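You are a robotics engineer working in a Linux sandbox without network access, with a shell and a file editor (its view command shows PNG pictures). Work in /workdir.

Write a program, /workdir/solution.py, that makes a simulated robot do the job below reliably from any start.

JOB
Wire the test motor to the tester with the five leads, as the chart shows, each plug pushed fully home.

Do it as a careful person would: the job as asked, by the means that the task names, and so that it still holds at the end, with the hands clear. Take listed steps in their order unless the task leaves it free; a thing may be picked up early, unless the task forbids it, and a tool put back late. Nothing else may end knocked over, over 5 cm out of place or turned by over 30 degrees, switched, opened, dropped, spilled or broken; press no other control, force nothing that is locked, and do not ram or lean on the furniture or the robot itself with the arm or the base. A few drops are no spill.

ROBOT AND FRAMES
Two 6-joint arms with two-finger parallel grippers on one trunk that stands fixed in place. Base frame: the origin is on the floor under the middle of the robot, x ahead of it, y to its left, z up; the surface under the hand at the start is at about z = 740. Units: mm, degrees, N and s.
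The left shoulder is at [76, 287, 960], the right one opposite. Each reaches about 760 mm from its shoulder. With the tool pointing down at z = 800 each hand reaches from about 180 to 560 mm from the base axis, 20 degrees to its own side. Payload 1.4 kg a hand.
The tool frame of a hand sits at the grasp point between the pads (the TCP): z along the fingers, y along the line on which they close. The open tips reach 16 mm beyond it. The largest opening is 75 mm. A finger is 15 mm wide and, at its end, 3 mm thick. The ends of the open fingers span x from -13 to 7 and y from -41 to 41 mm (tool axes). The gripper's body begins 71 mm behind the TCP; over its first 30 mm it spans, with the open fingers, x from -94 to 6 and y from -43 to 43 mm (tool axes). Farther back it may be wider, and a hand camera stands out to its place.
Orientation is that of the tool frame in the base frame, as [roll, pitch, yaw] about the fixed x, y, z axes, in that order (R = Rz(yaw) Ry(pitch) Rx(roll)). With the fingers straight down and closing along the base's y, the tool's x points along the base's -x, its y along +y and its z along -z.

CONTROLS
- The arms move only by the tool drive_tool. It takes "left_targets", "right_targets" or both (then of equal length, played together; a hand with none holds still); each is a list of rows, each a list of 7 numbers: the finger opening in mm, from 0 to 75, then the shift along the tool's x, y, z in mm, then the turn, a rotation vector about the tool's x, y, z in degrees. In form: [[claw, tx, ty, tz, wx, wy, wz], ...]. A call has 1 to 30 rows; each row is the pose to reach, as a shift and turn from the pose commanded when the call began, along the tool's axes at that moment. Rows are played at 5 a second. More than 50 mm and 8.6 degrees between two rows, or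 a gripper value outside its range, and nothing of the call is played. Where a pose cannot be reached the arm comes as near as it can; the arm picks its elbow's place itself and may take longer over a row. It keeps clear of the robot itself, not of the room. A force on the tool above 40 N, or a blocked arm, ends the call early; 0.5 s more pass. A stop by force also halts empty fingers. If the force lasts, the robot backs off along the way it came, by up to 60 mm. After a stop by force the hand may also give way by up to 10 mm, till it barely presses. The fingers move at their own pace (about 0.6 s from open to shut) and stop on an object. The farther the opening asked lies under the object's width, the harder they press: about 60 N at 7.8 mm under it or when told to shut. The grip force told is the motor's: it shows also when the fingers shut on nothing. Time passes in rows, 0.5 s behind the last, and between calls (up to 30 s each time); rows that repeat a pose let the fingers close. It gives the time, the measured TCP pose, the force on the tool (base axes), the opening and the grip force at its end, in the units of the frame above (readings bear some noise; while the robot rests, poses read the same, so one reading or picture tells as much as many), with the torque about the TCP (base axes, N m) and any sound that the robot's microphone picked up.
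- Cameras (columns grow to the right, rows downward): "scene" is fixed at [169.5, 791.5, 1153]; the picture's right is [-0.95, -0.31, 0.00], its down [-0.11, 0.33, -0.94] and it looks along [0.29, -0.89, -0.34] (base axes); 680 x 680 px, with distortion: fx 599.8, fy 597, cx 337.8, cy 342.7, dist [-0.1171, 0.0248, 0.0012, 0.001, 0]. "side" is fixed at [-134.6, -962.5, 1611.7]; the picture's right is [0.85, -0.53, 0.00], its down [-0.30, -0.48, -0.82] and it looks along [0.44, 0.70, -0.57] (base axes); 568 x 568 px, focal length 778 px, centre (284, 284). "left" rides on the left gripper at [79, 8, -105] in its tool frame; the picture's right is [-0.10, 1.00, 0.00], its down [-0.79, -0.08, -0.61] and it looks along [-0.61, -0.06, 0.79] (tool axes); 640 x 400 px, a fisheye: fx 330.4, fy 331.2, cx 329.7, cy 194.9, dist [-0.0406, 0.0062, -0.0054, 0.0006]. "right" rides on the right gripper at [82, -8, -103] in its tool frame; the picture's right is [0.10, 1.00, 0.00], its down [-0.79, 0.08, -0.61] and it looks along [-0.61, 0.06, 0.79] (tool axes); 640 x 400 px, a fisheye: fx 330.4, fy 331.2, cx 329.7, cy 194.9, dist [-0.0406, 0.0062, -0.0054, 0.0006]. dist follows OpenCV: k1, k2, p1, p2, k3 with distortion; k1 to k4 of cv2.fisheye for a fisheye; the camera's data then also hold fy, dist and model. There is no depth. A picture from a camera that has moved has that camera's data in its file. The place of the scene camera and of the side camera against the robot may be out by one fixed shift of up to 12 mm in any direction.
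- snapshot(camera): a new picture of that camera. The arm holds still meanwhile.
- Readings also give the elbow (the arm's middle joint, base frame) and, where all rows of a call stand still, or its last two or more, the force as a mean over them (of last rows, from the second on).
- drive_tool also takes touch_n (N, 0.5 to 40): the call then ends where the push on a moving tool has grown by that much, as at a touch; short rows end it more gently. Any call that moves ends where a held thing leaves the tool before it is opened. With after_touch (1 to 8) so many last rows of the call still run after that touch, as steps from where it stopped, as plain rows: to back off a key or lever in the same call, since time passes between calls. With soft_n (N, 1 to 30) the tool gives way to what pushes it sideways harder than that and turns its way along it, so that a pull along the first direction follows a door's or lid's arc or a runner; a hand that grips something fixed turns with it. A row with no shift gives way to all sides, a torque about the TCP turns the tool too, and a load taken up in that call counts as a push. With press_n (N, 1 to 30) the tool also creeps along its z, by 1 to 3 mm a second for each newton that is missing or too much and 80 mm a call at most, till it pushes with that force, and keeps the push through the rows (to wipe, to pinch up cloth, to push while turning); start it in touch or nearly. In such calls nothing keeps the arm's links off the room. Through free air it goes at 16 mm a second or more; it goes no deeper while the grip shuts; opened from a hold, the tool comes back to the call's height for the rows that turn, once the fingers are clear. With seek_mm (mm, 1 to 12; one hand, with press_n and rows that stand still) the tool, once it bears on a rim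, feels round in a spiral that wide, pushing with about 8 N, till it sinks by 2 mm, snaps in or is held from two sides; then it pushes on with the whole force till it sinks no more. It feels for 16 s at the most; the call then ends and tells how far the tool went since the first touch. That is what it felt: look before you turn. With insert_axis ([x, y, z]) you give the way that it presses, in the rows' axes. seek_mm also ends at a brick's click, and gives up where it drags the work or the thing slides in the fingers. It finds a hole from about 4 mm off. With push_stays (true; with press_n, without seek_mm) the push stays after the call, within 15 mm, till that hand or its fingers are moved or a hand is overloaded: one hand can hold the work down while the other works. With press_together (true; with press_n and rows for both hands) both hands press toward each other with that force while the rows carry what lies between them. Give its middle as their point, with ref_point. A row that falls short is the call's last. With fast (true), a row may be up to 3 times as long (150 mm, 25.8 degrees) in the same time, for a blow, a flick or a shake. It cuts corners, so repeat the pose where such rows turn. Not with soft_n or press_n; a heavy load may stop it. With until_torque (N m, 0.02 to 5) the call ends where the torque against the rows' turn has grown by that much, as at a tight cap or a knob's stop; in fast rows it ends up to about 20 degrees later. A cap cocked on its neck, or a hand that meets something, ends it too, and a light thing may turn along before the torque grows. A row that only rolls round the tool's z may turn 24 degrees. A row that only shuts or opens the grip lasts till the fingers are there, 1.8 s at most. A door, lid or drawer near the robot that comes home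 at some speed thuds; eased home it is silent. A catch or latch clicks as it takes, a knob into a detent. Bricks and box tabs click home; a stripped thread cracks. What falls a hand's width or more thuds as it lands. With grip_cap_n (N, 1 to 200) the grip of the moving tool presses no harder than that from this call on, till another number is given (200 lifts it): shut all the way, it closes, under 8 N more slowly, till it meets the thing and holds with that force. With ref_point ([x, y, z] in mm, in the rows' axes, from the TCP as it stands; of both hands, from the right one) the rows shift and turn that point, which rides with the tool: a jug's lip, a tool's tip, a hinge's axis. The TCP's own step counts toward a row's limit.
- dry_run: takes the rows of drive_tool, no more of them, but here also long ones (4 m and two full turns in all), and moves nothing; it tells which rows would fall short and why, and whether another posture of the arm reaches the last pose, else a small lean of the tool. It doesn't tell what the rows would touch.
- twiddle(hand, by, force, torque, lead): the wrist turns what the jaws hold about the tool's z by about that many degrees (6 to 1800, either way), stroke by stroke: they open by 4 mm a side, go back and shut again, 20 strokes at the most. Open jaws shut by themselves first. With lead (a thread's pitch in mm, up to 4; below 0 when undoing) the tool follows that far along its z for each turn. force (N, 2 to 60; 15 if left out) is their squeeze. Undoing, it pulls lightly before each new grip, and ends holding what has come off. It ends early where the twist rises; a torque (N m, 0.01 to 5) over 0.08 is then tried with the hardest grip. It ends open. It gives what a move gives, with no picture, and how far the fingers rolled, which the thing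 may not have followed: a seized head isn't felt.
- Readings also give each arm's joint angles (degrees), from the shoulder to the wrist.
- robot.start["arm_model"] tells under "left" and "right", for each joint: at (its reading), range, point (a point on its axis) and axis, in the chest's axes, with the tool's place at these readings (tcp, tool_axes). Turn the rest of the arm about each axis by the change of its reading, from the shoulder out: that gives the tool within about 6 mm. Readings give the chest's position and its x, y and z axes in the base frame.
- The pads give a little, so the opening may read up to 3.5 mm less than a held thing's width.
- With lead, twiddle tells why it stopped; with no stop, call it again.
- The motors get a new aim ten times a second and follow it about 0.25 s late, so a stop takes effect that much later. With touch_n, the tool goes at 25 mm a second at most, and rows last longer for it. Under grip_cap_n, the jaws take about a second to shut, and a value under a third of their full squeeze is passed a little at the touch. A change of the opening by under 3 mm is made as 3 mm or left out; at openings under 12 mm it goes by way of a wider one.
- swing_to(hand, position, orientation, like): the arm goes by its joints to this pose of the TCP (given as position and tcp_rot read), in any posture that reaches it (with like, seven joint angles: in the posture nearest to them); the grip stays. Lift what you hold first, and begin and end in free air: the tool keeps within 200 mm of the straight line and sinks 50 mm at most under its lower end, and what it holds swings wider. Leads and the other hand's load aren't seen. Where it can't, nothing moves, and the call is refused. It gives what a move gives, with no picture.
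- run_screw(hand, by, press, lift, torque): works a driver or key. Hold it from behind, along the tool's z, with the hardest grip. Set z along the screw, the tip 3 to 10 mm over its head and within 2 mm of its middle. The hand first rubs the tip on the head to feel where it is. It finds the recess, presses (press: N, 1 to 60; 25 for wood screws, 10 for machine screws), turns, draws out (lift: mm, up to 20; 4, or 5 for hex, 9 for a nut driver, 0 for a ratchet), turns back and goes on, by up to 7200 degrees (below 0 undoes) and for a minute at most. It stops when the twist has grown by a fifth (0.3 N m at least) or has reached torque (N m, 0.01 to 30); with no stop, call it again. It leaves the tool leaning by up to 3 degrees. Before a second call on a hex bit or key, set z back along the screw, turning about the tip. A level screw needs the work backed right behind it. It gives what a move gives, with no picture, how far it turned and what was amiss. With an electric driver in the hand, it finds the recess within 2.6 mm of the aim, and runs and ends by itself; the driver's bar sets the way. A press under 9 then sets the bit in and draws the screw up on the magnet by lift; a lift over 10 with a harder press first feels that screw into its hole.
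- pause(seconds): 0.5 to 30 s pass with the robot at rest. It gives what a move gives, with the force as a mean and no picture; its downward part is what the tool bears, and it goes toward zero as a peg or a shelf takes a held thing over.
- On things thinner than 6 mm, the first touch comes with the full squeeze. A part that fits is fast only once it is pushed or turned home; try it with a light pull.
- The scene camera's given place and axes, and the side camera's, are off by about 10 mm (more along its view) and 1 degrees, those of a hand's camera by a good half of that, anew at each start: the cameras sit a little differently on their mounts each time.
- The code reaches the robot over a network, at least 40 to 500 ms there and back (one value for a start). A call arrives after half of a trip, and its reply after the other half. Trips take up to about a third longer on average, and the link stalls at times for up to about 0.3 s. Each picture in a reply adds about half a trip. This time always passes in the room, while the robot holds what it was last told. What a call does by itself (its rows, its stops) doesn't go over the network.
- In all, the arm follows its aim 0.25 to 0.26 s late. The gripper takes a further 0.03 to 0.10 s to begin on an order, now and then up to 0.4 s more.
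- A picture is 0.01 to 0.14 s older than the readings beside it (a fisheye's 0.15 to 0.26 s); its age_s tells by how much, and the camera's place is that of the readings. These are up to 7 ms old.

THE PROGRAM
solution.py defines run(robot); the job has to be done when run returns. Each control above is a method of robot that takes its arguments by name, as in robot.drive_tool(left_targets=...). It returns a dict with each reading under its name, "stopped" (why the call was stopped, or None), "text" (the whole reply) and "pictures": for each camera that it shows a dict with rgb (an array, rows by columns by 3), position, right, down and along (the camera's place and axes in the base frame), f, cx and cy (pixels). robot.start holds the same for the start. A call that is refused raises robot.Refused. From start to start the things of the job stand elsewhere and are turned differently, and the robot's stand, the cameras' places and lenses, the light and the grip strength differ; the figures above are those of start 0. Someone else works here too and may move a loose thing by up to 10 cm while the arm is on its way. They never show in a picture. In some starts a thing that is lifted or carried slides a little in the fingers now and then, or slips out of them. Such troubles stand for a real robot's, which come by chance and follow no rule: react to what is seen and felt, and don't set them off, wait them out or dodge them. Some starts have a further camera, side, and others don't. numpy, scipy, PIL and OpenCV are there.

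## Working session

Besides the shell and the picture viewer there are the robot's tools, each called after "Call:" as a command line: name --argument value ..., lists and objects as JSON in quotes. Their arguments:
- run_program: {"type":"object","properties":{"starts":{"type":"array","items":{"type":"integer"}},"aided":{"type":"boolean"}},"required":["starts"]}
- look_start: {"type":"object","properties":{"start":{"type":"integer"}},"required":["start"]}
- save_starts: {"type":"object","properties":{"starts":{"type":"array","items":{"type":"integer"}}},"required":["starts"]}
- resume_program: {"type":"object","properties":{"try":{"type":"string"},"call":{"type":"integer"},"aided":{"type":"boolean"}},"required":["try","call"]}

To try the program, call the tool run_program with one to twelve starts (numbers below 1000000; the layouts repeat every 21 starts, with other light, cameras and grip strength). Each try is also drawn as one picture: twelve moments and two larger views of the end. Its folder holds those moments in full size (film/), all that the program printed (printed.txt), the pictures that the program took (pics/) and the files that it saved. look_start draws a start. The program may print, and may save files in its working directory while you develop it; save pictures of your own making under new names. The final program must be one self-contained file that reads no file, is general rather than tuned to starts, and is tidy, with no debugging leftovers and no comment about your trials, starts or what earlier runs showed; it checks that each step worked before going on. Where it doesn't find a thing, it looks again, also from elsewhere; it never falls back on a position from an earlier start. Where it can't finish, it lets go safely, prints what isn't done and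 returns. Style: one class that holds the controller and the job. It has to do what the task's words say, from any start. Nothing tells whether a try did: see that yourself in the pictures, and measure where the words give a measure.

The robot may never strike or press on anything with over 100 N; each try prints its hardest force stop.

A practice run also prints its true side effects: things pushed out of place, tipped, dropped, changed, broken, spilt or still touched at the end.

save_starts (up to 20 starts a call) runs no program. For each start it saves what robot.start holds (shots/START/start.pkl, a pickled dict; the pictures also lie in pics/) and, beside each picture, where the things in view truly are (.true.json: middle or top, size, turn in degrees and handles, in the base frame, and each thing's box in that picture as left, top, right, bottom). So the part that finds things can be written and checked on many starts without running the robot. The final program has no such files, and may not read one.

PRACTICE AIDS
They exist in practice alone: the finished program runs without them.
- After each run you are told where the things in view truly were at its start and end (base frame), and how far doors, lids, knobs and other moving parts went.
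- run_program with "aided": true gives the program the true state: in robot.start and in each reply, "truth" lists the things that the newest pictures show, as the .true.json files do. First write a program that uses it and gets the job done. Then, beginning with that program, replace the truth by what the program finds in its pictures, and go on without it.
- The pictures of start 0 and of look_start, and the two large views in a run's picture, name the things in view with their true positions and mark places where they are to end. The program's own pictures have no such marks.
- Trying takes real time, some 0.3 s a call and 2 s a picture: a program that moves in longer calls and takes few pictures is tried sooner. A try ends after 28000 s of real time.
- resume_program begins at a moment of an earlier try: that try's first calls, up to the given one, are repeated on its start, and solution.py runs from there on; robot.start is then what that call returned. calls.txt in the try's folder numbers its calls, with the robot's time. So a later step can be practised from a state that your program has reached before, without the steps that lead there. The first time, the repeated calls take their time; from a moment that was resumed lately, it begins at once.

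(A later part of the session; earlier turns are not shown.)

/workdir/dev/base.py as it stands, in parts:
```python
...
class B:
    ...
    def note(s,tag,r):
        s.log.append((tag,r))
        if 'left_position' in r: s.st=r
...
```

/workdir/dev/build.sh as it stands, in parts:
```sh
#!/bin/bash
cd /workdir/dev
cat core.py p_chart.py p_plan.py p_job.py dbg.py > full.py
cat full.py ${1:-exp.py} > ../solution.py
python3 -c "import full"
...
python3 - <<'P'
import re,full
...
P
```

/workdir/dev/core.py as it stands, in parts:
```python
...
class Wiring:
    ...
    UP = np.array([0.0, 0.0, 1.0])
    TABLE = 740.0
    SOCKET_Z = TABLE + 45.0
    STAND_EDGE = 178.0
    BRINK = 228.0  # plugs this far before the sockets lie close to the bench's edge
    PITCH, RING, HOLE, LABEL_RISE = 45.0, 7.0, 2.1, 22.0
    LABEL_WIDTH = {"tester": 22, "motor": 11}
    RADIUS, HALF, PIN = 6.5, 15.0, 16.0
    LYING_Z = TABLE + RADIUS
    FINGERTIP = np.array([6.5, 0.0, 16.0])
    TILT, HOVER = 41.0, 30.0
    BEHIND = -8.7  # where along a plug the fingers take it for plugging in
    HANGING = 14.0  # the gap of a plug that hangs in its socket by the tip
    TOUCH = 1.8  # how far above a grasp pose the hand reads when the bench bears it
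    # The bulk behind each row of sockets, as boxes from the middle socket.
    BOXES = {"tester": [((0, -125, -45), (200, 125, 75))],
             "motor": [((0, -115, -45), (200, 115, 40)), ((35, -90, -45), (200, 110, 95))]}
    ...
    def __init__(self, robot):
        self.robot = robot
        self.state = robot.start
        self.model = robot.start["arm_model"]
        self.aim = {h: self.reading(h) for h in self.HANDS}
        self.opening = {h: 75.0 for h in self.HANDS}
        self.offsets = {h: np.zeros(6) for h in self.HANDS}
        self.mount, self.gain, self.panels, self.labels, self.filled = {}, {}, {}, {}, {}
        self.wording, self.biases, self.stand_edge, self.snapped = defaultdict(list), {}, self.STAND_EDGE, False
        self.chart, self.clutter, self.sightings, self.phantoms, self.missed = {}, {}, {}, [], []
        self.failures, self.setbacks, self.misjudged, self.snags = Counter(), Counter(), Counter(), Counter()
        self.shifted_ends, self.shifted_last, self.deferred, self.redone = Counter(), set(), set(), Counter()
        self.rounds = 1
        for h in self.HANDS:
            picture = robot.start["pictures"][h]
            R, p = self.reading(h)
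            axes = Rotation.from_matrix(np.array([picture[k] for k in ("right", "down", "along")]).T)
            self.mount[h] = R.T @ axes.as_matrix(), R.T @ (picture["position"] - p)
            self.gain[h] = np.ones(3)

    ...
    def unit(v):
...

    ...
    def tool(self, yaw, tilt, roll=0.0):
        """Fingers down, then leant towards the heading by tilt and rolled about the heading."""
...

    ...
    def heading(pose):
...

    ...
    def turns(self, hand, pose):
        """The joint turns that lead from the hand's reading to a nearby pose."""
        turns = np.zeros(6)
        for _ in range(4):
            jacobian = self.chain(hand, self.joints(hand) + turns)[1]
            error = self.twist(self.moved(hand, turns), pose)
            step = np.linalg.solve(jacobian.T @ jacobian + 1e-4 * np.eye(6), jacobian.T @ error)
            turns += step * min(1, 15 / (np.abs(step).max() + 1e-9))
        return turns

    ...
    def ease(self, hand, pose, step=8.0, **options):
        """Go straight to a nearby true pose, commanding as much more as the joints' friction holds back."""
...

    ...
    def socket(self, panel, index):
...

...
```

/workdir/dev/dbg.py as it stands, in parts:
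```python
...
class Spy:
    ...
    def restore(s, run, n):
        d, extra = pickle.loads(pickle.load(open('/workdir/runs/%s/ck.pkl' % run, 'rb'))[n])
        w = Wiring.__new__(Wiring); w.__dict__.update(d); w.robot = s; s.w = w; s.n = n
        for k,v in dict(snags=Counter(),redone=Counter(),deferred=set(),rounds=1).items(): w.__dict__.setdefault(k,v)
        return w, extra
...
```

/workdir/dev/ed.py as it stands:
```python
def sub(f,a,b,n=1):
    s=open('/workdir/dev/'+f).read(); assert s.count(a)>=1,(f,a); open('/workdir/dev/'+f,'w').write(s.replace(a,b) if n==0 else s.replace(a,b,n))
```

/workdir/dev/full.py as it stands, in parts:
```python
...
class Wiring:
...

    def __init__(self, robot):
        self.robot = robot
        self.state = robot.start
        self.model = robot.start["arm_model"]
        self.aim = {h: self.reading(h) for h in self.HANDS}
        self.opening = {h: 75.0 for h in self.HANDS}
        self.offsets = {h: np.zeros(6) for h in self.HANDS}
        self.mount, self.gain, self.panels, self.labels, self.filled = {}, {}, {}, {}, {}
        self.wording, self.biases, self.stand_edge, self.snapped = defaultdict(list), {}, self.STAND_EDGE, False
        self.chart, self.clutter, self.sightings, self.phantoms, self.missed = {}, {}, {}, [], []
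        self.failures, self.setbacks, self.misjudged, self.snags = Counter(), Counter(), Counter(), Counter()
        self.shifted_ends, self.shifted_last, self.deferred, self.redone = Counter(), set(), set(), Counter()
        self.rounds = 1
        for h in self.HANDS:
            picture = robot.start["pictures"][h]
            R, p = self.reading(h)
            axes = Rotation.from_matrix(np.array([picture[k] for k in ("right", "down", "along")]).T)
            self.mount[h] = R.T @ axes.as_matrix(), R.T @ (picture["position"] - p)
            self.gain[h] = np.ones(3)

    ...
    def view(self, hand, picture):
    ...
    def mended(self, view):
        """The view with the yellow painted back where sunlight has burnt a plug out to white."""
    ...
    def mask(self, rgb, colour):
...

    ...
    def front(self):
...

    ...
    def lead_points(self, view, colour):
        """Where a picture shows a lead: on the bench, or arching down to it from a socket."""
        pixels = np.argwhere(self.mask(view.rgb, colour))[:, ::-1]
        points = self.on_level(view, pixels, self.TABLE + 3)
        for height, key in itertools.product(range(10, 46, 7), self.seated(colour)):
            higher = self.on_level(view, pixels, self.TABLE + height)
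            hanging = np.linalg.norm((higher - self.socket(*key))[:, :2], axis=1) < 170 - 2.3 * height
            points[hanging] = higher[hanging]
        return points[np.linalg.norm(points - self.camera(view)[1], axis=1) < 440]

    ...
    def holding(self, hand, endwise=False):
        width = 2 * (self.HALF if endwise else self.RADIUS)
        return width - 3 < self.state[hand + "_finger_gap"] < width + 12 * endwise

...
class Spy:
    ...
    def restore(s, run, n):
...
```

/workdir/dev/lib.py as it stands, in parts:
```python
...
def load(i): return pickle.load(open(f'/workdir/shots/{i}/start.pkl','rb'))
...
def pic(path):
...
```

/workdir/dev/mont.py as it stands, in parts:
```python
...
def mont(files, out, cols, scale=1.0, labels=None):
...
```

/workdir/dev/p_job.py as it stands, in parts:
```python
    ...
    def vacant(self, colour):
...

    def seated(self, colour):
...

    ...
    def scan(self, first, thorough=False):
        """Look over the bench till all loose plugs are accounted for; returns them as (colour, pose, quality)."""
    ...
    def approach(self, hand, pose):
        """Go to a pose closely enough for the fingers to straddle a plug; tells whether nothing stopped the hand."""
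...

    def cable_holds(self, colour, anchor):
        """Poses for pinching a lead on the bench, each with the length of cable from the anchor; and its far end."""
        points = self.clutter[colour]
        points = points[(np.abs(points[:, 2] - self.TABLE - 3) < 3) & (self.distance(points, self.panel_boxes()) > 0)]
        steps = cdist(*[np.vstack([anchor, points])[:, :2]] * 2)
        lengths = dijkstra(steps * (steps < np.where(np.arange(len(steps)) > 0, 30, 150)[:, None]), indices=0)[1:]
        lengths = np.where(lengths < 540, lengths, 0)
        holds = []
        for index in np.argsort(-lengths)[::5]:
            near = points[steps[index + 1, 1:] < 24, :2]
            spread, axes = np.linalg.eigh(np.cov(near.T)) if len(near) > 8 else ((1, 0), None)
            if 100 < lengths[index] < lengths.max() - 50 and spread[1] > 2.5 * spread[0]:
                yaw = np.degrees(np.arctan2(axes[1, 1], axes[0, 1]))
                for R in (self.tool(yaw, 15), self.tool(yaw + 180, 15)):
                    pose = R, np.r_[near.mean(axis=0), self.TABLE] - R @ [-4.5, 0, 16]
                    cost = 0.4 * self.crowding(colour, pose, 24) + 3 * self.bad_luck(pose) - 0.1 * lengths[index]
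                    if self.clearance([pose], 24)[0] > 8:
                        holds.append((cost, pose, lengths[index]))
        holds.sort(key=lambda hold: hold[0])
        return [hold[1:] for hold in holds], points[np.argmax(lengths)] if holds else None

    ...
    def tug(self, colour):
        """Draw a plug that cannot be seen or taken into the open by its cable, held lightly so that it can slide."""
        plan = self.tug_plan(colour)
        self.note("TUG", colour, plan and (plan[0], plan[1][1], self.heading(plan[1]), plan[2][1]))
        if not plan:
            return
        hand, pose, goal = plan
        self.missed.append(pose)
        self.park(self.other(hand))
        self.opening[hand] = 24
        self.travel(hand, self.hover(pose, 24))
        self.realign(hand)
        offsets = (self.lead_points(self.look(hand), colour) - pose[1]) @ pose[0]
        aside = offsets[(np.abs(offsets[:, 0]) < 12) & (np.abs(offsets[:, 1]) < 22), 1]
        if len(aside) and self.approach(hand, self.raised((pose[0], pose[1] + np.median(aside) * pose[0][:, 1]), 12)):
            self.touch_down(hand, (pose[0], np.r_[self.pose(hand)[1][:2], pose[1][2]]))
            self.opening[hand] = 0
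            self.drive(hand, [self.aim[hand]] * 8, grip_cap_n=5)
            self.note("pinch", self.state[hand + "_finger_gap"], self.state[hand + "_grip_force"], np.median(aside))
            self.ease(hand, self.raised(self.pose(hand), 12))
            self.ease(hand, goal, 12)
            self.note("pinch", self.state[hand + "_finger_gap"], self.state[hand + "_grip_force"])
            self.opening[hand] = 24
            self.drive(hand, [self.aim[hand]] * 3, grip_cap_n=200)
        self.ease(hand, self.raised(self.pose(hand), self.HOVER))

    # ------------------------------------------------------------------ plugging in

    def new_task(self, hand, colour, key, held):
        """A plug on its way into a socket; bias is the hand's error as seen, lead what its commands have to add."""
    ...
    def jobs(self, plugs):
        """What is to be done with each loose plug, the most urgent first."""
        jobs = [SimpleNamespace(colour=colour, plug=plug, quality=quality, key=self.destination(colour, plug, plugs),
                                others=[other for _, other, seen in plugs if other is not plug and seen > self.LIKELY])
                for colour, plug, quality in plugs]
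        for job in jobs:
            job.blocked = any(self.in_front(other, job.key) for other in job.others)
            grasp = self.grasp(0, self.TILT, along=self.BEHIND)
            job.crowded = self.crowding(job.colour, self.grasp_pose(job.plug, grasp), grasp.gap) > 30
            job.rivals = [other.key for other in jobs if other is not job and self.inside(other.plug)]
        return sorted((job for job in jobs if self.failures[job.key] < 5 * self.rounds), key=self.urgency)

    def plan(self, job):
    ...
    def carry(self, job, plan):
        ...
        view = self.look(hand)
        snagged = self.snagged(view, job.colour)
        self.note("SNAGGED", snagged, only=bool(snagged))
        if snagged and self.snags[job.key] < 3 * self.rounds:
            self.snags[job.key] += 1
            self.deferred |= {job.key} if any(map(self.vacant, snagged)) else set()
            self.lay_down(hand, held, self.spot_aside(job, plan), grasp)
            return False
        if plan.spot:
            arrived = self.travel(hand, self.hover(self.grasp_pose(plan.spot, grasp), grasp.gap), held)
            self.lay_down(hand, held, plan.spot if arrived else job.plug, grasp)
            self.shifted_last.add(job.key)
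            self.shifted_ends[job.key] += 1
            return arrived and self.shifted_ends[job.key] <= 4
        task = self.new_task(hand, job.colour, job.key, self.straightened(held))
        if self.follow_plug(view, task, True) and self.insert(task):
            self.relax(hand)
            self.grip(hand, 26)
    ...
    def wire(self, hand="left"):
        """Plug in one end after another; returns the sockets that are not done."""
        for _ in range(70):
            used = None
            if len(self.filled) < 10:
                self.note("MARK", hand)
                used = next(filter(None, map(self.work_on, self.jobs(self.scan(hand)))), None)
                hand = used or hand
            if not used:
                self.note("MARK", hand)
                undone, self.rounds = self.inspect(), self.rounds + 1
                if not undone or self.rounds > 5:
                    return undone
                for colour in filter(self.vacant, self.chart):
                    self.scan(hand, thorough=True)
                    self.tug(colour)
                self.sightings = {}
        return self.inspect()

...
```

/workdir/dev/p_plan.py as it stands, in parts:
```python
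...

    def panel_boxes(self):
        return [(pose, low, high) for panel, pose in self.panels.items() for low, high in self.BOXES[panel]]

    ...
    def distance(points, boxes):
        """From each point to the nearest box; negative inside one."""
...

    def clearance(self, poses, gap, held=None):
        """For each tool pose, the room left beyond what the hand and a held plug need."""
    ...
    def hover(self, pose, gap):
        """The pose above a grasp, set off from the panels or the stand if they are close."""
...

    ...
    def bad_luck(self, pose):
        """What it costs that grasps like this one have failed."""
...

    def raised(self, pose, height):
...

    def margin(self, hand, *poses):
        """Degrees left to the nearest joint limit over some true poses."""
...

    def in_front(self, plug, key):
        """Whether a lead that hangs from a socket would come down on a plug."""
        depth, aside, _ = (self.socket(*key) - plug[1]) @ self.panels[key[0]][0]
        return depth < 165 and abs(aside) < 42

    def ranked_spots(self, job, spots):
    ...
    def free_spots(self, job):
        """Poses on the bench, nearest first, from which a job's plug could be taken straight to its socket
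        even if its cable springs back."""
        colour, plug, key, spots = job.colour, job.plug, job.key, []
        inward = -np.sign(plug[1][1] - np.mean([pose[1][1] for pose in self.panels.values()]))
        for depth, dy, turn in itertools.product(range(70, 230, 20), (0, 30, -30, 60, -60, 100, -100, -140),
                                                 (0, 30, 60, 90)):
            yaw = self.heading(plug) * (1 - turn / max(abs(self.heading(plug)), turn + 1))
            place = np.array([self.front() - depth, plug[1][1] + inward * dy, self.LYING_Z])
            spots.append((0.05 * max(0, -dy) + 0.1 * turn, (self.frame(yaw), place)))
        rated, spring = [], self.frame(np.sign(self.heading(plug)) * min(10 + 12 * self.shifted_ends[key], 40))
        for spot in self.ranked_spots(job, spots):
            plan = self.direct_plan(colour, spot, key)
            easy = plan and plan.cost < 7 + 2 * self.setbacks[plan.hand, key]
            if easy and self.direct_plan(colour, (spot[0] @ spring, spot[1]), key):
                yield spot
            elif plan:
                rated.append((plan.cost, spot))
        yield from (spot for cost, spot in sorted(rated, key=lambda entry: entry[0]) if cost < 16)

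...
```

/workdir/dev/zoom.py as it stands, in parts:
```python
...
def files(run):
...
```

View /workdir/view/a.png

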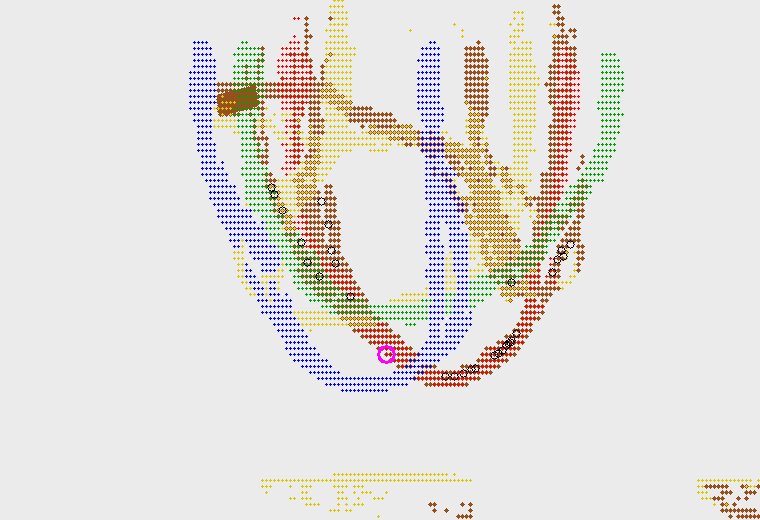

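```bash
cd /workdir/dev; python3 - <<'E'
from ed import sub
sub('p_job.py','''        pixels = np.argwhere(self.mask(view.rgb, colour))[:, ::-1]
        points = self.on_level''','''        shown = self.mask(view.rgb, colour)
        for redder in self.FRINGES.get(colour, ()):
            core = cv2.morphologyEx(self.mask(view.rgb, redder), cv2.MORPH_OPEN, np.ones((2, 2)))
            shown *= 1 - cv2.dilate(core, np.ones((7, 7)))
        pixels = np.argwhere(shown)[:, ::-1]
        points = self.on_level''')
sub('core.py','''
    def __init__(self, robot):''','''    FRINGES = {"brown": ["red"], "yellow": ["red", "brown"]}  # leads whose edges blend with the bench to a colour

    def __init__(self, robot):''')
sub('p_job.py',"return width - 3 < self","return width - 4 < self")
E
./build.sh; cat > t49.py <<'E'
from off import *
from zoom import files
import full
def rescan(run,lo,hi,ck):
    w,_=restore(run,ck); d='/workdir/runs/'+run; log=pickle.load(open(d+'/log.pkl','rb')); F=files(run); cl={c:[] for c in w.COLOURS}
    for e in log:
        if e[1]!='snapshot': w.state=e[3] if 'left_position' in e[3] else w.state
        elif lo<=e[0]<=hi:
            v=w.mended(w.view(e[2]['camera'],pic(F[e[0]][:-4])))
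            for c in cl: cl[c].append(w.lead_points(v,c))
    w.clutter={c:np.unique(np.round(np.vstack(p)/4),axis=0)*4 for c,p in cl.items()}; return w
def picture(w,colour):
    im=np.full((480,700,3),235,np.uint8); P=lambda p:(int((w.panels['tester'][1][1]+220-p[1])*1.0),int((w.front()+30-p[0])*1.5))
    C=dict(brown=(30,80,150),red=(0,0,255),yellow=(0,200,220),green=(0,160,0),blue=(255,0,0))
    for c,pts in sorted(w.clutter.items(),key=lambda e:e[0]==colour):
        for p in pts: cv2.circle(im,P(p),2 if c==colour else 1,C[c],-1)
    return im,P
if __name__=='__main__':
    w=rescan('037_start132',672,696,708); im,P=picture(w,'brown')
    w2=rescan('031_start31',540,563,563) ; im2,_=picture(w2,'yellow')
    cv2.imwrite('/workdir/view/a.png',np.hstack([im,im2]))
E
grep " scan 6\|MARK" ../runs/031_start31/notes.txt | cut -c1-14 | sed -n 14,30p | tr '\n' ' '; python3 t49.py
```

```text
UNKNOWN [] CLASH []
#420 MARK righ #461 MARK left #491 MARK righ #521 MARK righ #563 MARK righ #578 MARK righ #582 MARK righ #619 MARK righ #627 MARK righ #635 MARK righ #671 MARK righ #691 MARK righ #699 MARK righ #735 MARK righ #747 MARK righ #767 MARK righ 
```

View /workdir/view/a.png

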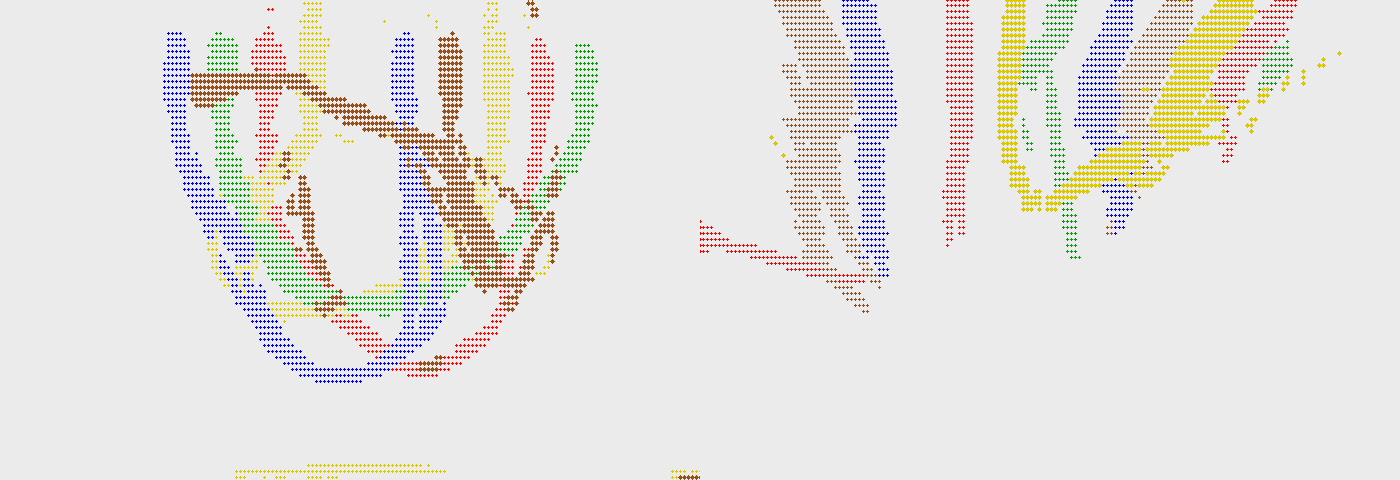

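```bash
cd /workdir/dev; cat > tries.sh <<'E'
#!/bin/bash
# tries.sh RUN 'colour (panel n' : the attempts on one socket
awk -v k="PLAN $2" '/ PLAN | TUG |MARK/{on=index($0,k)>0} /TUG/{print} on' /workdir/runs/$1/notes.txt | grep -v " sight \| press (.[0-9] \| press ((12\| scan " | sed -E 's/PLAN [a-z]+ \([a-z]+ [0-9]\)/PLAN/; s/\.0\b//g; s/(down [-0-9.]+) \[ *([-0-9.]+) +([-0-9.]+) +([-0-9.]+)[^]]*\].*/\1 (\2 \3 \4)/' | cut -c1-${W:-105}
E
chmod +x tries.sh; ./tries.sh 037_start111 'green (tester' | head -48
```

```text
#271 PLAN left {155 -25 0 0 -8 0 30.4 20.6 0.4} (([452.8 211.4 746.5]) (66.27965683595009)) False
#275 spot 0.59 0.92 4 (499 185 739 y66 p-0) T(505 190 747 t90) 0
#279 down -1.5 (-1.2 0.3 2.1)
#280 gap 12 [-0.7 0. -1.3] [180. -66.6]
#282 SNAGGED [brown]
#287 down -1.5 (6.2 -8.2 2.6)
#365 PLAN right {0 41 0 0 -8.7 0 23 2.5 9.2} None False
#369 spot 0.62 0.76 45 (454 200 748 y76 p1.1) T(460 204 747 t90) 0
#372 down 4.5 (1.7 3.8 15.1)
#477 PLAN left {180 15 0 0 8 0 23 8.4 9.3} (([452.8 254.2 746.5]) (73.85515878410958)) False
#481 spot 0.64 0.83 21 (456 193 742 y74 p0.3) T(463 202 746 t90) 0
#483 down 4.5 (1.7 -1.3 12.2)
#584 PLAN left {0 -10 0 0 8 0 23 10.9 12.6} (([392.8 223.3 746.5]) (74.72115810959949)) False
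#588 spot 0.53 0.67 92 (456 197 744 y74 p0) T(463 201 747 t90) 0
#590 down 4.5 (3. -2.7 11.6)
#595 PLAN left {180 15 0 0 -8 0 23 9.8 8.5} (([412.8 222. 746.5]) (73.31892710439966)) False
#599 spot 0.59 0.77 65 (456 192 743 y74 p-0) T(463 201 747 t90) 0
#602 down 4.5 (-1. 0.2 8.)
#609 down -4.5 (-1.5 -1.1 0.8)
#610 gap 11.4 [-6.4 0. 2. ] [180. -25.8]
#619 down -1.5 (20. -10.6 6.7)
#626 PLAN right {0 41 0 0 -8.7 0 23 13.5 8.9} None False
#630 spot 0.55 0.64 52 (439 211 744 y83 p0.4) T(444 209 747 t90) 0
#635 down -4.5 (6. 5.7 8.5)
#644 down -10.5 (0.6 1.4 -6.1)
#650 down 1.5 (7.5 4.8 14.6)
#724 TUG green (left ([436.3 152. 754.3]) (-100.41183304538436) ([332.8 119.4 766.3]))
#740 PLAN right {0 41 0 0 -8.7 0 23 1.3 21.7} None False
#744 spot 0.63 0.69 48 (365 176 747 y86 p1.5) T(371 171 747 t90) 0
#748 down -1.5 (-0.3 -0.7 2.7)
#749 gap 11.7 [7.7 0. 3.7] [ 0. -0.3]
#751 held 0.57 0.58 [7.1 0.1 4.5] [0.6 0.3]
#758 press (6 3.5) tip [ 6. -1.4 -0.3] 
#760 STOP right row 7 (right hand): the arm was blocked
#760 press ((20.437562224074075) 24) tip [18.1 -1. -0.4] SNAP
#763 seat (tester 2) green 30 5 0.73 -0.1 (513 81 785 y-1 p0) T(519 85 785 t90)
```

```bash
cd /workdir/dev; ./tries.sh 037_start128 'red (motor' | head -50
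```

```text
#57 PLAN right {180 -25 12 0 0 0 23 14.7 7.3} (([ 291.4 -330.2 746.5]) (-84.4309112409364)) True
#61 spot 0.75 0.92 0 (209 -330 742 y-115 p0.2) T(201 -338 750 t92) 0
#66 down 1.5 (-1.2 -0.2 1.9)
#67 gap 11.6 [3.7 0. 7. ] [180. -66.5]
#75 down -1.5 (0.1 -0.1 -0.4)
#302 PLAN right {12 41 0 0 -8.7 0 26.1 7.9 21} None False
#306 spot 0.74 0.77 47 (288 -345 741 y-104 p0.7) T(280 -346 747 t90) 0
#312 down -1.5 (0.7 0. -0.6)
#316 down 1.5 (0.6 0. 1.5)
#317 gap 11.6 [10.8 0. 4.6] [ 0. -0.2]
#319 held 0.70 0.72 [14.5 0.1 3.9] [ 0.5 -0.1]
#329 press (6 3.5) tip [-0.1 0.7 -2.5] 
#334 press (6 3.5) tip [ 3. 0.6 -3.2] 
#340 held 0.67 0.74 [14.5 0.1 3.9] [ 0.5 -0.1]
#341 press (6 3.5) tip [-0.7 0.1 -2.4] 
#348 press (6 3.5) tip [ 3.3 1.4 -2.3] 
#353 press (6 3.5) tip [-0.9 -1. -3.7] 
#357 held 0.66 0.73 [14.5 0.1 3.9] [ 0.5 -0.1]
#358 press (6 3.5) tip [ 3.2 0.8 -6.7] 
#362 held 0.65 0.75 [21.5 0.1 3.7] [ 0.4 13.4]
#368 down -1.5 (-2. -0.4 -0.4)
#374 PLAN right {-12 41 0 0 -8.7 0 26.1 7.2 21.3} None False
#378 spot 0.74 0.83 41 (300 -366 741 y-59 p-0.8) T(288 -366 747 t90) 0
#384 down -1.5 (0.7 0.3 -1.3)
#390 down 1.5 (-2.8 0.4 2.3)
#391 gap 11.6 [8.8 0. 4.6] [ 0. -0.]
#393 held 0.72 0.74 [ 5.6 -0.2 4.1] [ 0.8 -0.2]
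#403 press (6 3.5) tip [-1.8 0.5 -0.8] 
#407 held 0.67 0.75 [ 5.6 -0.2 4.1] [ 0.8 -0.2]
#408 press (6 3.5) tip [ 1. 0.8 -3.7] 
#417 press (6 3.5) tip [-0.8 1. -3. ] 
#422 press (6 3.5) tip [ 1.4 1.1 -2.7] 
#426 held 0.68 0.75 [ 5.6 -0.2 4.1] [ 0.8 -0.2]
#427 press (6 3.5) tip [-2.7 -1.2 -3.7] 
#431 held 0.67 0.74 [ 5.6 -0.2 4.1] [ 0.8 -0.2]
#432 press (6 3.5) tip [ 1.5 0.5 -3.7] 
#436 held 0.67 0.75 [ 5.6 -0.2 4.1] [ 0.8 -0.2]
#437 press (6 3.5) tip [-2.6 0.7 1.4] 
#441 held 0.64 0.74 [ 5.6 -0.2 4.1] [ 0.8 -0.2]
#443 held 0.65 0.74 [ 5.6 -0.2 4.1] [ 0.8 -0.2]
#445 held 0.65 0.73 [ 5.6 -0.2 4.1] [ 0.8 -0.2]
#446 press (6 3.5) tip [-1.7 0.6 -5.1] 
#453 down 1.5 (-2.3 -0.8 0.7)
#459 PLAN right {0 15 0 0 0 0 23 5.3 13.2} (([ 311.4 -330.5 746.5]) (-56.245678949898114)) False
#463 spot 0.74 0.90 77 (296 -365 741 y-56 p-0.8) T(282 -368 747 t90) 0
#469 down -1.5 (-3.3 0.6 0.4)
#473 down 1.5 (-0.9 -0.1 1.6)
#474 gap 11.6 [1.8 0. 6. ] [ 0. 26.1]
#482 down -1.5 (0. -0.4 0.3)
#488 PLAN right {-24 41 0 0 -8.7 0 30 13.4 21} None False
```

```bash
cd /workdir/dev; grep " sight " ../runs/037_start128/notes.txt | awk '{n=substr($1,2)+0} n>=320&&n<=412' | sed -E 's/bias \[[^]]*\]//' | cut -c1-110 | sed -n '1,3p;9,16p'; grep " held \| sight " ../runs/037_start128/notes.txt | awk '{n=substr($1,2)+0} n>=500&&n<=640' | sed -E 's/bias \[[^]]*\]//' | cut -c1-110 | head -12; python3 zoom.py 037_start128 6 2.2 110 120 320 215 319 328 340 393 402 407
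```

```text
#322 sight 7 False tip [-23.8 2.6 5.8]  (393 -323 791 y0 p0.1) T(380 -330 791 t90)
#324 sight 8 True tip [-4.5 0.2 -0.8]  (412 -325 784 y1 p-0.6) T(399 -333 784 t90)
#326 sight 8 True tip [-3.9 1.6 -0.7]  (413 -324 784 y1 p-0.1) T(400 -331 784 t90)
#347 sight 7 False tip [-2.3 1.9 1.5]  (415 -323 786 y1 p0.2) T(401 -331 787 t96)
#352 sight 7 False tip [-2.4 -1.1 0.8]  (415 -326 786 y1 p0.1) T(401 -334 787 t95)
#357 sight 7 False tip [-2.5 0.5 -3.4]  (415 -325 782 y1 p-0.2) T(401 -332 784 t100)
#362 sight 7 False tip [-2.9 0.3 4.3]  (414 -325 789 y0 p0.2) T(400 -332 792 t102)
#396 sight 8 False tip [-24.1 1.7 7.3]  (393 -323 793 y-0 p-0.4) T(381 -331 792 t89)
#398 sight 8 True tip [-4.5 -0.3 -1.1]  (413 -326 784 y1 p-0.4) T(401 -333 783 t89)
#400 sight 7 False tip [-3.1 0.9 0.4]  (414 -324 786 y1 p-0.2) T(402 -332 785 t89)
#402 sight 7 False tip [-3.2 0.5 0.7]  (414 -325 786 y1 p0.0) T(402 -332 785 t90)
#505 held 0.63 0.66 [16.6 -0. 3.9] [ 0.2 -0.3]
#508 sight 8 False tip [-24. 0.9 6.5]  (393 -324 792 y0 p-0.4) T(381 -331 791 t89)
#510 sight 8 True tip [-5.8 0.6 -1.9]  (411 -324 783 y1 p-0.7) T(400 -331 783 t89)
#512 sight 8 True tip [-3.5 -0.4 -0.3]  (413 -326 785 y1 p-0.3) T(402 -332 784 t90)
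#514 sight 8 True tip [-3.7 0.3 -0.2]  (413 -325 785 y0 p-0.2) T(402 -332 784 t90)
#519 sight 7 False tip [-4. 0.8 -2.2]  (413 -325 783 y1 p-0.3) T(401 -332 784 t96)
#521 sight 7 False tip [-4.2 0.6 -1.9]  (413 -324 783 y0 p-0.1) T(401 -332 784 t97)
#521 held 0.69 0.77 [16.6 -0. 3.9] [ 0.2 -0.3]
#523 sight 7 False tip [-4.3 -0.5 -2.1]  (413 -326 783 y1 p-0.3) T(401 -333 784 t96)
#525 sight 7 False tip [-4.1 0.2 -1.9]  (413 -325 783 y1 p-0.2) T(401 -332 784 t97)
#525 held 0.69 0.76 [16.6 -0. 3.9] [ 0.2 -0.3]
#530 sight 8 False tip [-4.2 0.1 2.5]  (413 -325 787 y1 p0.3) T(401 -333 789 t97)
```

View /workdir/view/a.png

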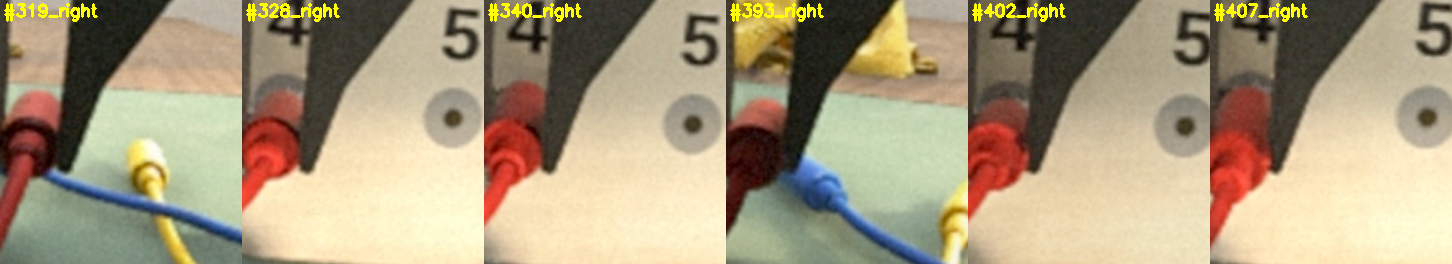

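```bash
cd /workdir/dev; grep " press \| held felt" ../runs/037_start128/notes.txt | awk '{n=substr($1,2)+0} (n>=320&&n<=336)||(n>=400&&n<=410)||(n>=512&&n<=518)' | cut -c1-90; cat > t50.py <<'E'
import glob,re,sys,numpy as np
# first probe of each insertion: tip seen, truth, outcome
rows=[]
for d in sorted(sum((glob.glob('/workdir/runs/%s*'%a) for a in sys.argv[1:]),[])):
    try: L=open(d+'/notes.txt').read().split('\n')
    except: continue
    first=False
    for i,l in enumerate(L):
        if ' PLAN ' in l: first=True; hand=l.split()[5]; key=l.split()[3][1]+l.split()[4][0]
        if ' held ' in l and ' gap ' in L[i-1]: hx=float(re.findall(r'\[ *([-\d.]+)',l)[0])
        if ' press (6 3.5)' in l and first:
            first=False; nx=[x for x in L[i+1:i+3] if ' press ' in x][0]
            a=np.array(re.findall(r'\[(.*?)\]',l)[0].split(),float); b=np.array(re.findall(r'\[(.*?)\]',nx)[0].split(),float)
            rows.append((d[-12:],hand,key,hx,a,b,b[0]>7 and b[0]-a[0]>4.5 or 'SNAP' in nx))
ok=np.array([r[-1] for r in rows]); print(len(rows),ok.mean())
from collections import Counter
for name,f in (('run',lambda r:r[0].split('start')[1]),('handkey',lambda r:r[1][0]+r[2]),('hx',lambda r:int(r[3]//3*3))):
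    c=Counter(map(f,rows)); m=Counter(f(r) for r in rows if not r[-1]); print(name,{k:'%d/%d'%(m[k],c[k]) for k in sorted(c) if m[k] or name!='run'})
E
python3 t50.py 031 033 037
```

```text
#329 press (6 3.5) tip [-0.1 0.7 -2.5] 
#330 press (12 8) tip [ 6.2 1. -2.5] 
#334 press (6 3.5) tip [ 3. 0.6 -3.2] 
#335 press (12 8) tip [ 5.6 1. -2.9] 
#403 press (6 3.5) tip [-1.8 0.5 -0.8] 
#404 press (12 8) tip [-0.1 0.3 -4. ] 
#408 press (6 3.5) tip [ 1. 0.8 -3.7] 
#409 press (12 8) tip [ 3.9 0.8 -3. ] 
#515 press (6 3.5) tip [ 1. 0.2 -2.7] 
#516 press (12 8) tip [ 3.1 0.3 -5.4] Traceback (most recent call last):
  File "/workdir/dev/t50.py", line 10, in <module>
    if ' held ' in l and ' gap ' in L[i-1]: hx=float(re.findall(r'\[ *([-\d.]+)',l)[0])
                                                     ~~~~~~~~~~~~~~~~~~~~~~~~~~~~~~^^^
IndexError: list index out of range
```

```bash
cd /workdir/dev; sed -i "s/if ' held ' in l and ' gap ' in L\[i-1\]/if ' held ' in l and '[' in l and ' gap ' in L[i-1]/" t50.py; python3 t50.py 031 033 037
```

```text
379 0.8153034300791556
run {'111': '2/11', '128': '7/14', '129': '2/10', '131': '4/12', '132': '3/10', '134': '3/10', '136': '4/12', '137': '1/11', '142': '2/10', '29': '1/10', '30': '2/10', '31': '4/9', '32': '4/12', '36': '2/10', '41': '3/11', '43': '4/13', '44': '3/11', '45': '1/10', '46': '2/10', '47': '4/11', '48': '2/10', '52': '3/11', '53': '1/10', '56': '1/10', '60': '3/11', '65': '2/10'}
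handkey {'lm0': '2/15', 'lm1': '2/7', 'lm2': '0/2', 'lm3': '0/1', 'lt0': '2/26', 'lt1': '1/17', 'lt2': '1/12', 'lt3': '2/6', 'lt4': '2/10', 'rm0': '2/22', 'rm1': '6/31', 'rm2': '10/38', 'rm3': '11/41', 'rm4': '4/38', 'rt0': '8/12', 'rt1': '4/19', 'rt2': '2/24', 'rt3': '7/30', 'rt4': '4/28'}
hx {3: '6/18', 6: '12/64', 9: '24/137', 12: '20/118', 15: '8/39', 18: '0/3'}
```

```bash
cd /workdir/dev; cat > t51.py <<'E'
import glob,re,sys,numpy as np
from collections import Counter
rows=[]
for d in sorted(sum((glob.glob('/workdir/runs/%s*'%a) for a in sys.argv[1:]),[])):
    try: L=open(d+'/notes.txt').read().split('\n')
    except: continue
    seat={}
    for l in L:
        m=re.search(r' seat \((\w+) (\d)\).*T\((\d+) (-?\d+) 785',l)
        if m: seat[m[1][0]+m[2]]=(int(m[3]),int(m[4]))
    first=False
    for i,l in enumerate(L):
        if ' PLAN ' in l: first=True; hand=l.split()[5]; key=l.split()[3][1]+l.split()[4][0]
        if ' sight ' in l: s=l
        if ' press (6 3.5)' in l and first:
            first=False; nx=[x for x in L[i+1:i+3] if ' press ' in x][0]
            f=lambda t:np.array(re.findall(r'\[(.*?)\]',t)[0].split(),float)
            a,b,t=f(l),f(nx),f(s); T=re.search(r'T\((\d+) (-?\d+) (\d+) t(\d+)',s)
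            if T and key in seat: rows.append((int(T[1])-seat[key][0]+17,int(T[2])-seat[key][1],int(T[3])-785,int(T[4]),*t,*a,b[0]>7 and b[0]-a[0]>4.5 or 'SNAP' in nx))
A=np.array(rows,float)
for n,j,st in (('Tx',0,2),('Ty',1,1),('Tz',2,1),('tilt',3,1),('seen y',5,.5),('seen z',6,.5),('press y',8,1),('press z',9,1)):
    v=np.round(A[:,j]/st)*st; print(n,' '.join('%g:%d/%d'%(u,(1-A[v==u,-1]).sum(),(v==u).sum()) for u in np.unique(v)))
E
python3 t51.py 031 033 037
```

```text
Tx -16:1/1 -14:1/1 -12:2/3 -10:0/1 -8:10/25 -6:3/24 -4:30/222 -2:5/38 -0:14/59 2:1/2 4:3/3
Ty -2:3/8 -1:24/120 0:33/200 1:6/47 2:2/2 3:1/1 4:1/1
Tz -14:1/1 -3:2/2 -2:2/2 -1:4/12 0:16/113 1:21/174 2:16/65 3:7/9 4:1/1
tilt 86:2/2 87:0/1 88:2/4 89:13/41 90:20/159 91:20/129 92:4/28 93:2/7 94:2/3 95:2/2 96:1/1 97:2/2
seen y -3.5:1/1 -2:1/1 -1:2/10 -0.5:21/104 0:29/157 0.5:11/97 1:2/6 1.5:1/1 3:1/1 3.5:1/1
seen z -11.5:1/1 -2:1/1 -1.5:4/4 -1:1/4 -0.5:3/12 -0:13/94 0.5:16/126 1:20/97 1.5:9/35 2:1/4 3.5:1/1
press y -5:1/1 -3:4/4 -2:16/27 -1:11/78 0:23/166 1:9/86 2:3/14 3:2/2 4:1/1
press z -17:1/1 -8:1/1 -5:2/2 -4:3/3 -3:5/6 -2:5/10 -1:6/38 -0:19/212 1:15/86 2:8/14 3:3/4 5:1/1 6:1/1
```

```bash
cd /workdir/dev; grep -E "^#(372|483|590|602|635|644|650) down" ../runs/037_start111/notes.txt | cut -c1-100; python3 zoom.py 037_start111 4 0.85 440 330 320 220 275 282 369 481 588 599 630 744
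```

```text
#372 down 4.5 [ 1.7 3.8 15.1 1.2 -0.6 -0.2] [-0.9 -0.5 3.0]
#483 down 4.5 [ 1.7 -1.3 12.2 -0.3 -0.5 -0.1] [-1.0 -1.3 4.6]
#590 down 4.5 [ 3. -2.7 11.6 -0.6 -0.9 -0.1] [0.3 -0.4 3.2]
#602 down 4.5 [-1. 0.2 8. 0.1 0.1 0. ] [-0.9 0.6 4.2]
#635 down -4.5 [ 6. 5.7 8.5 1.5 -1.6 -0.1] [1.6 -1.2 4.1]
#644 down -10.5 [ 0.6 1.4 -6.1 0.3 -0.3 -0. ] [-0.5 -1.6 3.7]
#650 down 1.5 [ 7.5 4.8 14.6 1.5 -1.6 -0.4] [0.6 -0.3 3.6]
```

View /workdir/view/a.png

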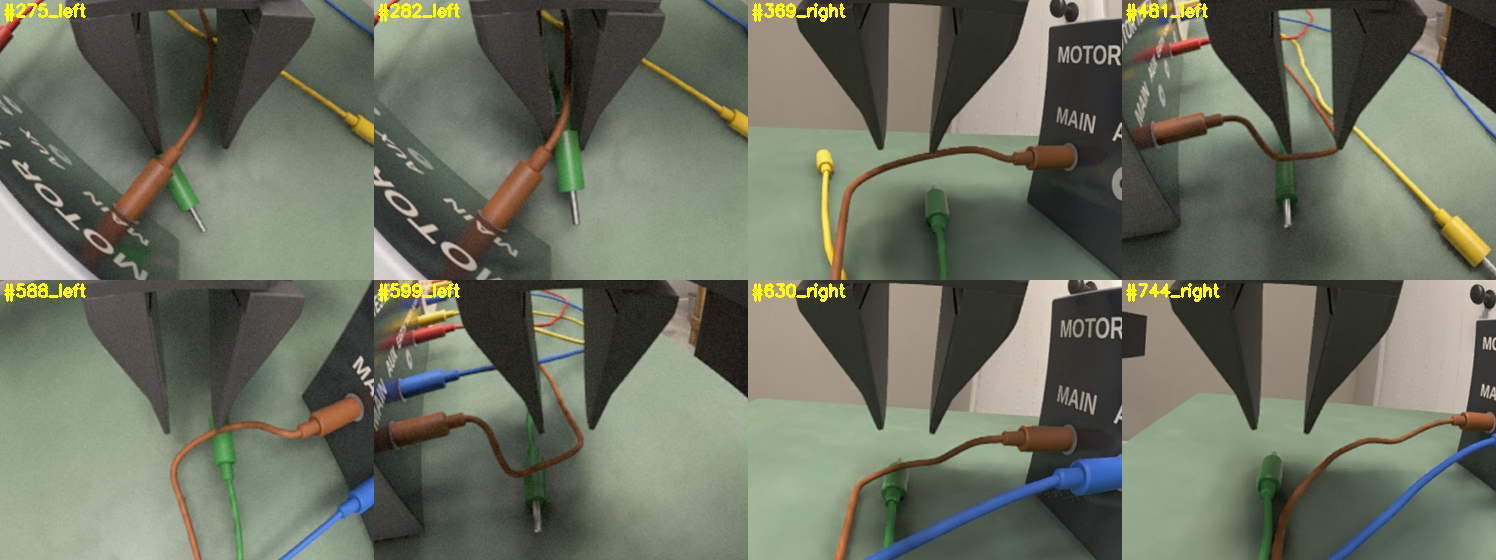

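```bash
cd /workdir/dev; python3 - <<'E'
from ed import sub
s=open('p_job.py').read()
a=s.index('    def cable_holds(self'); b=s.index('        if not plan:\n            return\n        hand, pose, goal = plan')
s=s[:a]+'''    def trace(self, colour, plug):
        """Follow a lead over the bench from its loose plug or, if that is hidden, from the other end.

        Returns its points, the lengths of cable from each to the loose and to the other end, and the loose end."""
        points = self.clutter[colour]
        points = points[(np.abs(points[:, 2] - self.TABLE - 3) < 3) & (self.distance(points, self.panel_boxes()) > 0)]
        sources = [plug[1]] if plug else [self.anchor(key) for key in self.seated(colour)] + list(points[:1])
        steps = cdist(*[np.vstack([*sources[:1], points])[:, :2]] * 2)
        bridged = np.where(np.arange(len(steps)) > 0, 30, 45 if plug else 150)
        lengths = dijkstra(steps * (steps < bridged[:, None]), indices=0)[1:]
        points, lengths = points[lengths < self.LEAD], lengths[lengths < self.LEAD]
        if plug or not len(points):
            return points, lengths, self.LEAD - lengths, plug and plug[1]
        return points, lengths.max() - lengths, lengths, points[np.argmax(lengths)]

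    def anchor(self, key):
        """Where the cable leaves a socket's plug."""
        return self.socket(*key) - [45, 0, 0]

    def cable_holds(self, colour, points, loose):
        """Poses for pinching a traced lead, each with its point's index: uncluttered and near the loose end first."""
        holds = []
        for index in np.flatnonzero(loose > 55)[::4]:
            near = points[np.linalg.norm(points - points[index], axis=1) < 24, :2]
            spread, axes = np.linalg.eigh(np.cov(near.T)) if len(near) > 8 else ((1, 0), None)
            if spread[1] > 2.5 * spread[0]:
                yaw = np.degrees(np.arctan2(axes[1, 1], axes[0, 1]))
                for R in (self.tool(yaw, 15), self.tool(yaw + 180, 15)):
                    pose = R, np.r_[near.mean(axis=0), self.TABLE] - R @ [-4.5, 0, 16]
                    crowding = self.crowding(colour, pose, 24)
                    if crowding < 8 * self.rounds and self.clearance([pose], 24)[0] > 8:
                        holds.append((crowding + 3 * self.bad_luck(pose) + 0.1 * loose[index], pose, index))
        return [hold[1:] for hold in sorted(holds, key=lambda hold: hold[0])]

    def tug_plan(self, colour, plug):
        """The hand, and the poses between which it can drag a loose plug into the open without straining the lead."""
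        points, loose, tied, end = self.trace(colour, plug)
        others = np.vstack([points[:, :2] for name, points in self.clutter.items() if name != colour])
        places = np.array(list(itertools.product(
            self.front() - np.arange(80, 210, 25), np.arange(-90, 91, 20) * 3 + self.middle())))
        for (pose, index), hand in itertools.product(self.cable_holds(colour, points, loose), self.HANDS):
            if self.margin(hand, pose, self.hover(pose, 24)) > 6:
                towards = self.unit(end[:2] - places)
                pull, rest = np.linalg.norm(end[:2] - places, axis=1) - loose[index], places + towards * loose[index]
                cost = (0.15 * np.abs(pull - 110) + np.maximum(0, 30 - cdist(rest, others).min(axis=1, initial=30))
                        + 40 * np.maximum(0, -towards[:, 0]) + 0.6 * np.maximum(0, rest[:, 0] - self.front() + 90))
                for key in self.seated(colour):
                    cost[np.linalg.norm(places - self.anchor(key)[:2], axis=1) > tied[index]] = np.inf
                for choice in np.argsort(cost)[:20]:
                    goal = pose[0], np.r_[places[choice], pose[1][2] + 12]
                    useful = pull[choice] > 50 and cost[choice] < 40 + 10 * self.rounds
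                    if useful and self.clearance([goal], 24)[0] > 8 and self.margin(hand, goal) > 4:
                        return hand, pose, goal
        return None

    def tug(self, colour, plug=None):
        """Draw a plug that cannot be seen or taken into the open by its cable, held lightly so that it can slide.

        Returns the hand that was used, or None."""
        plan = self.tug_plan(colour, plug) if len(self.clutter[colour]) else None
        self.note("TUG", colour, plug and plug[1], plan and (plan[0], plan[1][1], self.heading(plan[1]), plan[2][1]))
'''+s[b:]
open('p_job.py','w').write(s)
sub('p_job.py','''        if not plan:
            return
        hand, pose, goal = plan''','''        if not plan:
            return None
        hand, pose, goal = plan''')
sub('p_job.py','''        if len(aside) and self.approach(hand, self.raised((pose[0], pose[1] + np.median(aside) * pose[0][:, 1]), 12)):
''','''        pose = pose[0], pose[1] + (np.median(aside) if len(aside) else 0) * pose[0][:, 1]
        if len(aside) > 40 and self.approach(hand, self.raised(pose, 12)):
''')
sub('p_job.py','''            self.note("pinch", self.state[hand + "_finger_gap"], self.state[hand + "_grip_force"], np.median(aside))
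            self.ease(hand, self.raised(self.pose(hand), 12))
            self.ease(hand, goal, 12)
''','''            self.note("pinch", self.state[hand + "_finger_gap"], self.state[hand + "_grip_force"], np.median(aside), len(aside))
            if self.state[hand + "_finger_gap"] < 5:
                self.ease(hand, self.raised(self.pose(hand), 12))
                self.ease(hand, goal, 12)
''')
sub('p_job.py','''        self.ease(hand, self.raised(self.pose(hand), self.HOVER))

    # ---''','''        self.ease(hand, self.raised(self.pose(hand), self.HOVER))
        self.sightings[colour] = []
        return hand

    # ---''')
sub('p_plan.py','''    def panel_boxes(self):''','''    def middle(self):
        """The y halfway between the two panels."""
        return np.mean([pose[1][1] for pose in self.panels.values()])

    def panel_boxes(self):''')
sub('p_plan.py',"np.mean([pose[1][1] for pose in self.panels.values()]))\n        for depth","self.middle())\n        for depth")
sub('p_plan.py','''    def in_front(self, plug, key):
        """Whether a lead that hangs from a socket would come down on a plug."""
        depth, aside, _ = (self.socket(*key) - plug[1]) @ self.panels[key[0]][0]
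        return depth < 165 and abs(aside) < 42
''','''    def in_front(self, plug, key, length=165, width=42):
        """Whether a lead that hangs from a socket would come down on a plug."""
        depth, aside, _ = (self.socket(*key) - plug[1]) @ self.panels[key[0]][0]
        return depth < length and abs(aside) < width
''')
sub('p_job.py','''        return sorted((job for job in jobs if self.failures[job.key] < 5 * self.rounds), key=self.urgency)
''','''            job.buries = (self.front() - job.plug[1][0] > 70 and self.rounds < 3
                          and any(self.in_front(other, job.key, 70, 70) for other in job.others))
        return sorted((job for job in jobs if self.failures[job.key] < 5 * self.rounds and not job.buries),
                      key=self.urgency)
''')
sub('p_job.py','''        for _ in range(4):
            plan = self.plan(job)
''','''        if self.stuck[key] >= 2:
            self.stuck[key], hand = 0, self.tug(colour, job.plug)
            if hand:
                return hand
        self.stuck[key] += 1
        for _ in range(4):
            plan = self.plan(job)
''')
sub('p_job.py','''        if plan.spot:
            arrived''','''        self.stuck[job.key] = 0
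        if plan.spot:
            arrived''')
sub('p_job.py','''                    self.scan(hand, thorough=True)
                    self.tug(colour)
''','''                    seen = [plug for name, plug, quality in self.scan(hand, thorough=True)
                            if name == colour and quality > self.SURE]
                    self.tug(colour, seen[0] if len(seen) == len(self.vacant(colour)) == 1 else None)
''')
sub('core.py',"        self.rounds = 1\n","        self.stuck, self.rounds = Counter(), 1\n")
sub('core.py',"    LYING_Z =","    LEAD = 480.0  # the cable that is surely there between a loose plug and a seated one\n    LYING_Z =")
sub('dbg.py',"redone=Counter(),","redone=Counter(),stuck=Counter(),")
E
./build.sh; cat > t52.py <<'E'
from t49 import *
import time
from collections import Counter
ims=[]
def one(run,lo,hi,ck,colour,near):
    w=rescan(run,lo,hi,ck); w.__dict__.setdefault('rounds',1); w.missed=[]
    plug=near and (np.eye(3),np.array([*near,746.]))
    t=time.time(); plan=w.tug_plan(colour,plug); im,P=picture(w,colour); pts,loose,tied,end=w.trace(colour,plug)
    print(run,plan and (plan[0],plan[1][1],plan[2][1]),'%.1f'%(time.time()-t),len(w.cable_holds(colour,pts,loose)))
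    cv2.circle(im,P(end),8,(255,0,255),2)
    if plan: cv2.arrowedLine(im,P(plan[1][1]),P(plan[2][1]),(0,0,0),2)
    ims.append(im[:400,:640])
one('037_start132',672,696,708,'brown',(492,96))
one('037_start132',59,62,58,'brown',(514,101))
one('037_start111',474,477,473,'green',(456,195))
one('037_start111',700,724,736,'green',None)
mont(ims,'/workdir/view/a.png',2,.85)
E
grep MARK ../runs/037_start111/notes.txt | tr -d '#' | cut -d' ' -f1 | tail -12 | tr '\n' ' '; python3 t52.py
```

```text
UNKNOWN [] CLASH []
373 472 484 511 550 579 591 621 651 656 736 763 037_start132 None 0.5 0
037_start132 None 0.0 0Traceback (most recent call last):
  File "/workdir/dev/t52.py", line 15, in <module>
    one('037_start111',474,477,473,'green',(456,195))
    ~~~^^^^^^^^^^^^^^^^^^^^^^^^^^^^^^^^^^^^^^^^^^^^^^
  File "/workdir/dev/t52.py", line 6, in one
    w=rescan(run,lo,hi,ck); w.__dict__.setdefault('rounds',1); w.missed=[]
  File "/workdir/dev/t49.py", line 5, in rescan
    w,_=restore(run,ck); d='/workdir/runs/'+run; log=pickle.load(open(d+'/log.pkl','rb')); F=files(run); cl={c:[] for c in w.COLOURS}
        ~~~~~~~^^^^^^^^
  File "/workdir/dev/off.py", line 49, in restore
    n=tag if tag in ck else sorted(ck)[tag]
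                            ~~~~~~~~~~^^^^^
IndexError: list index out of range
```

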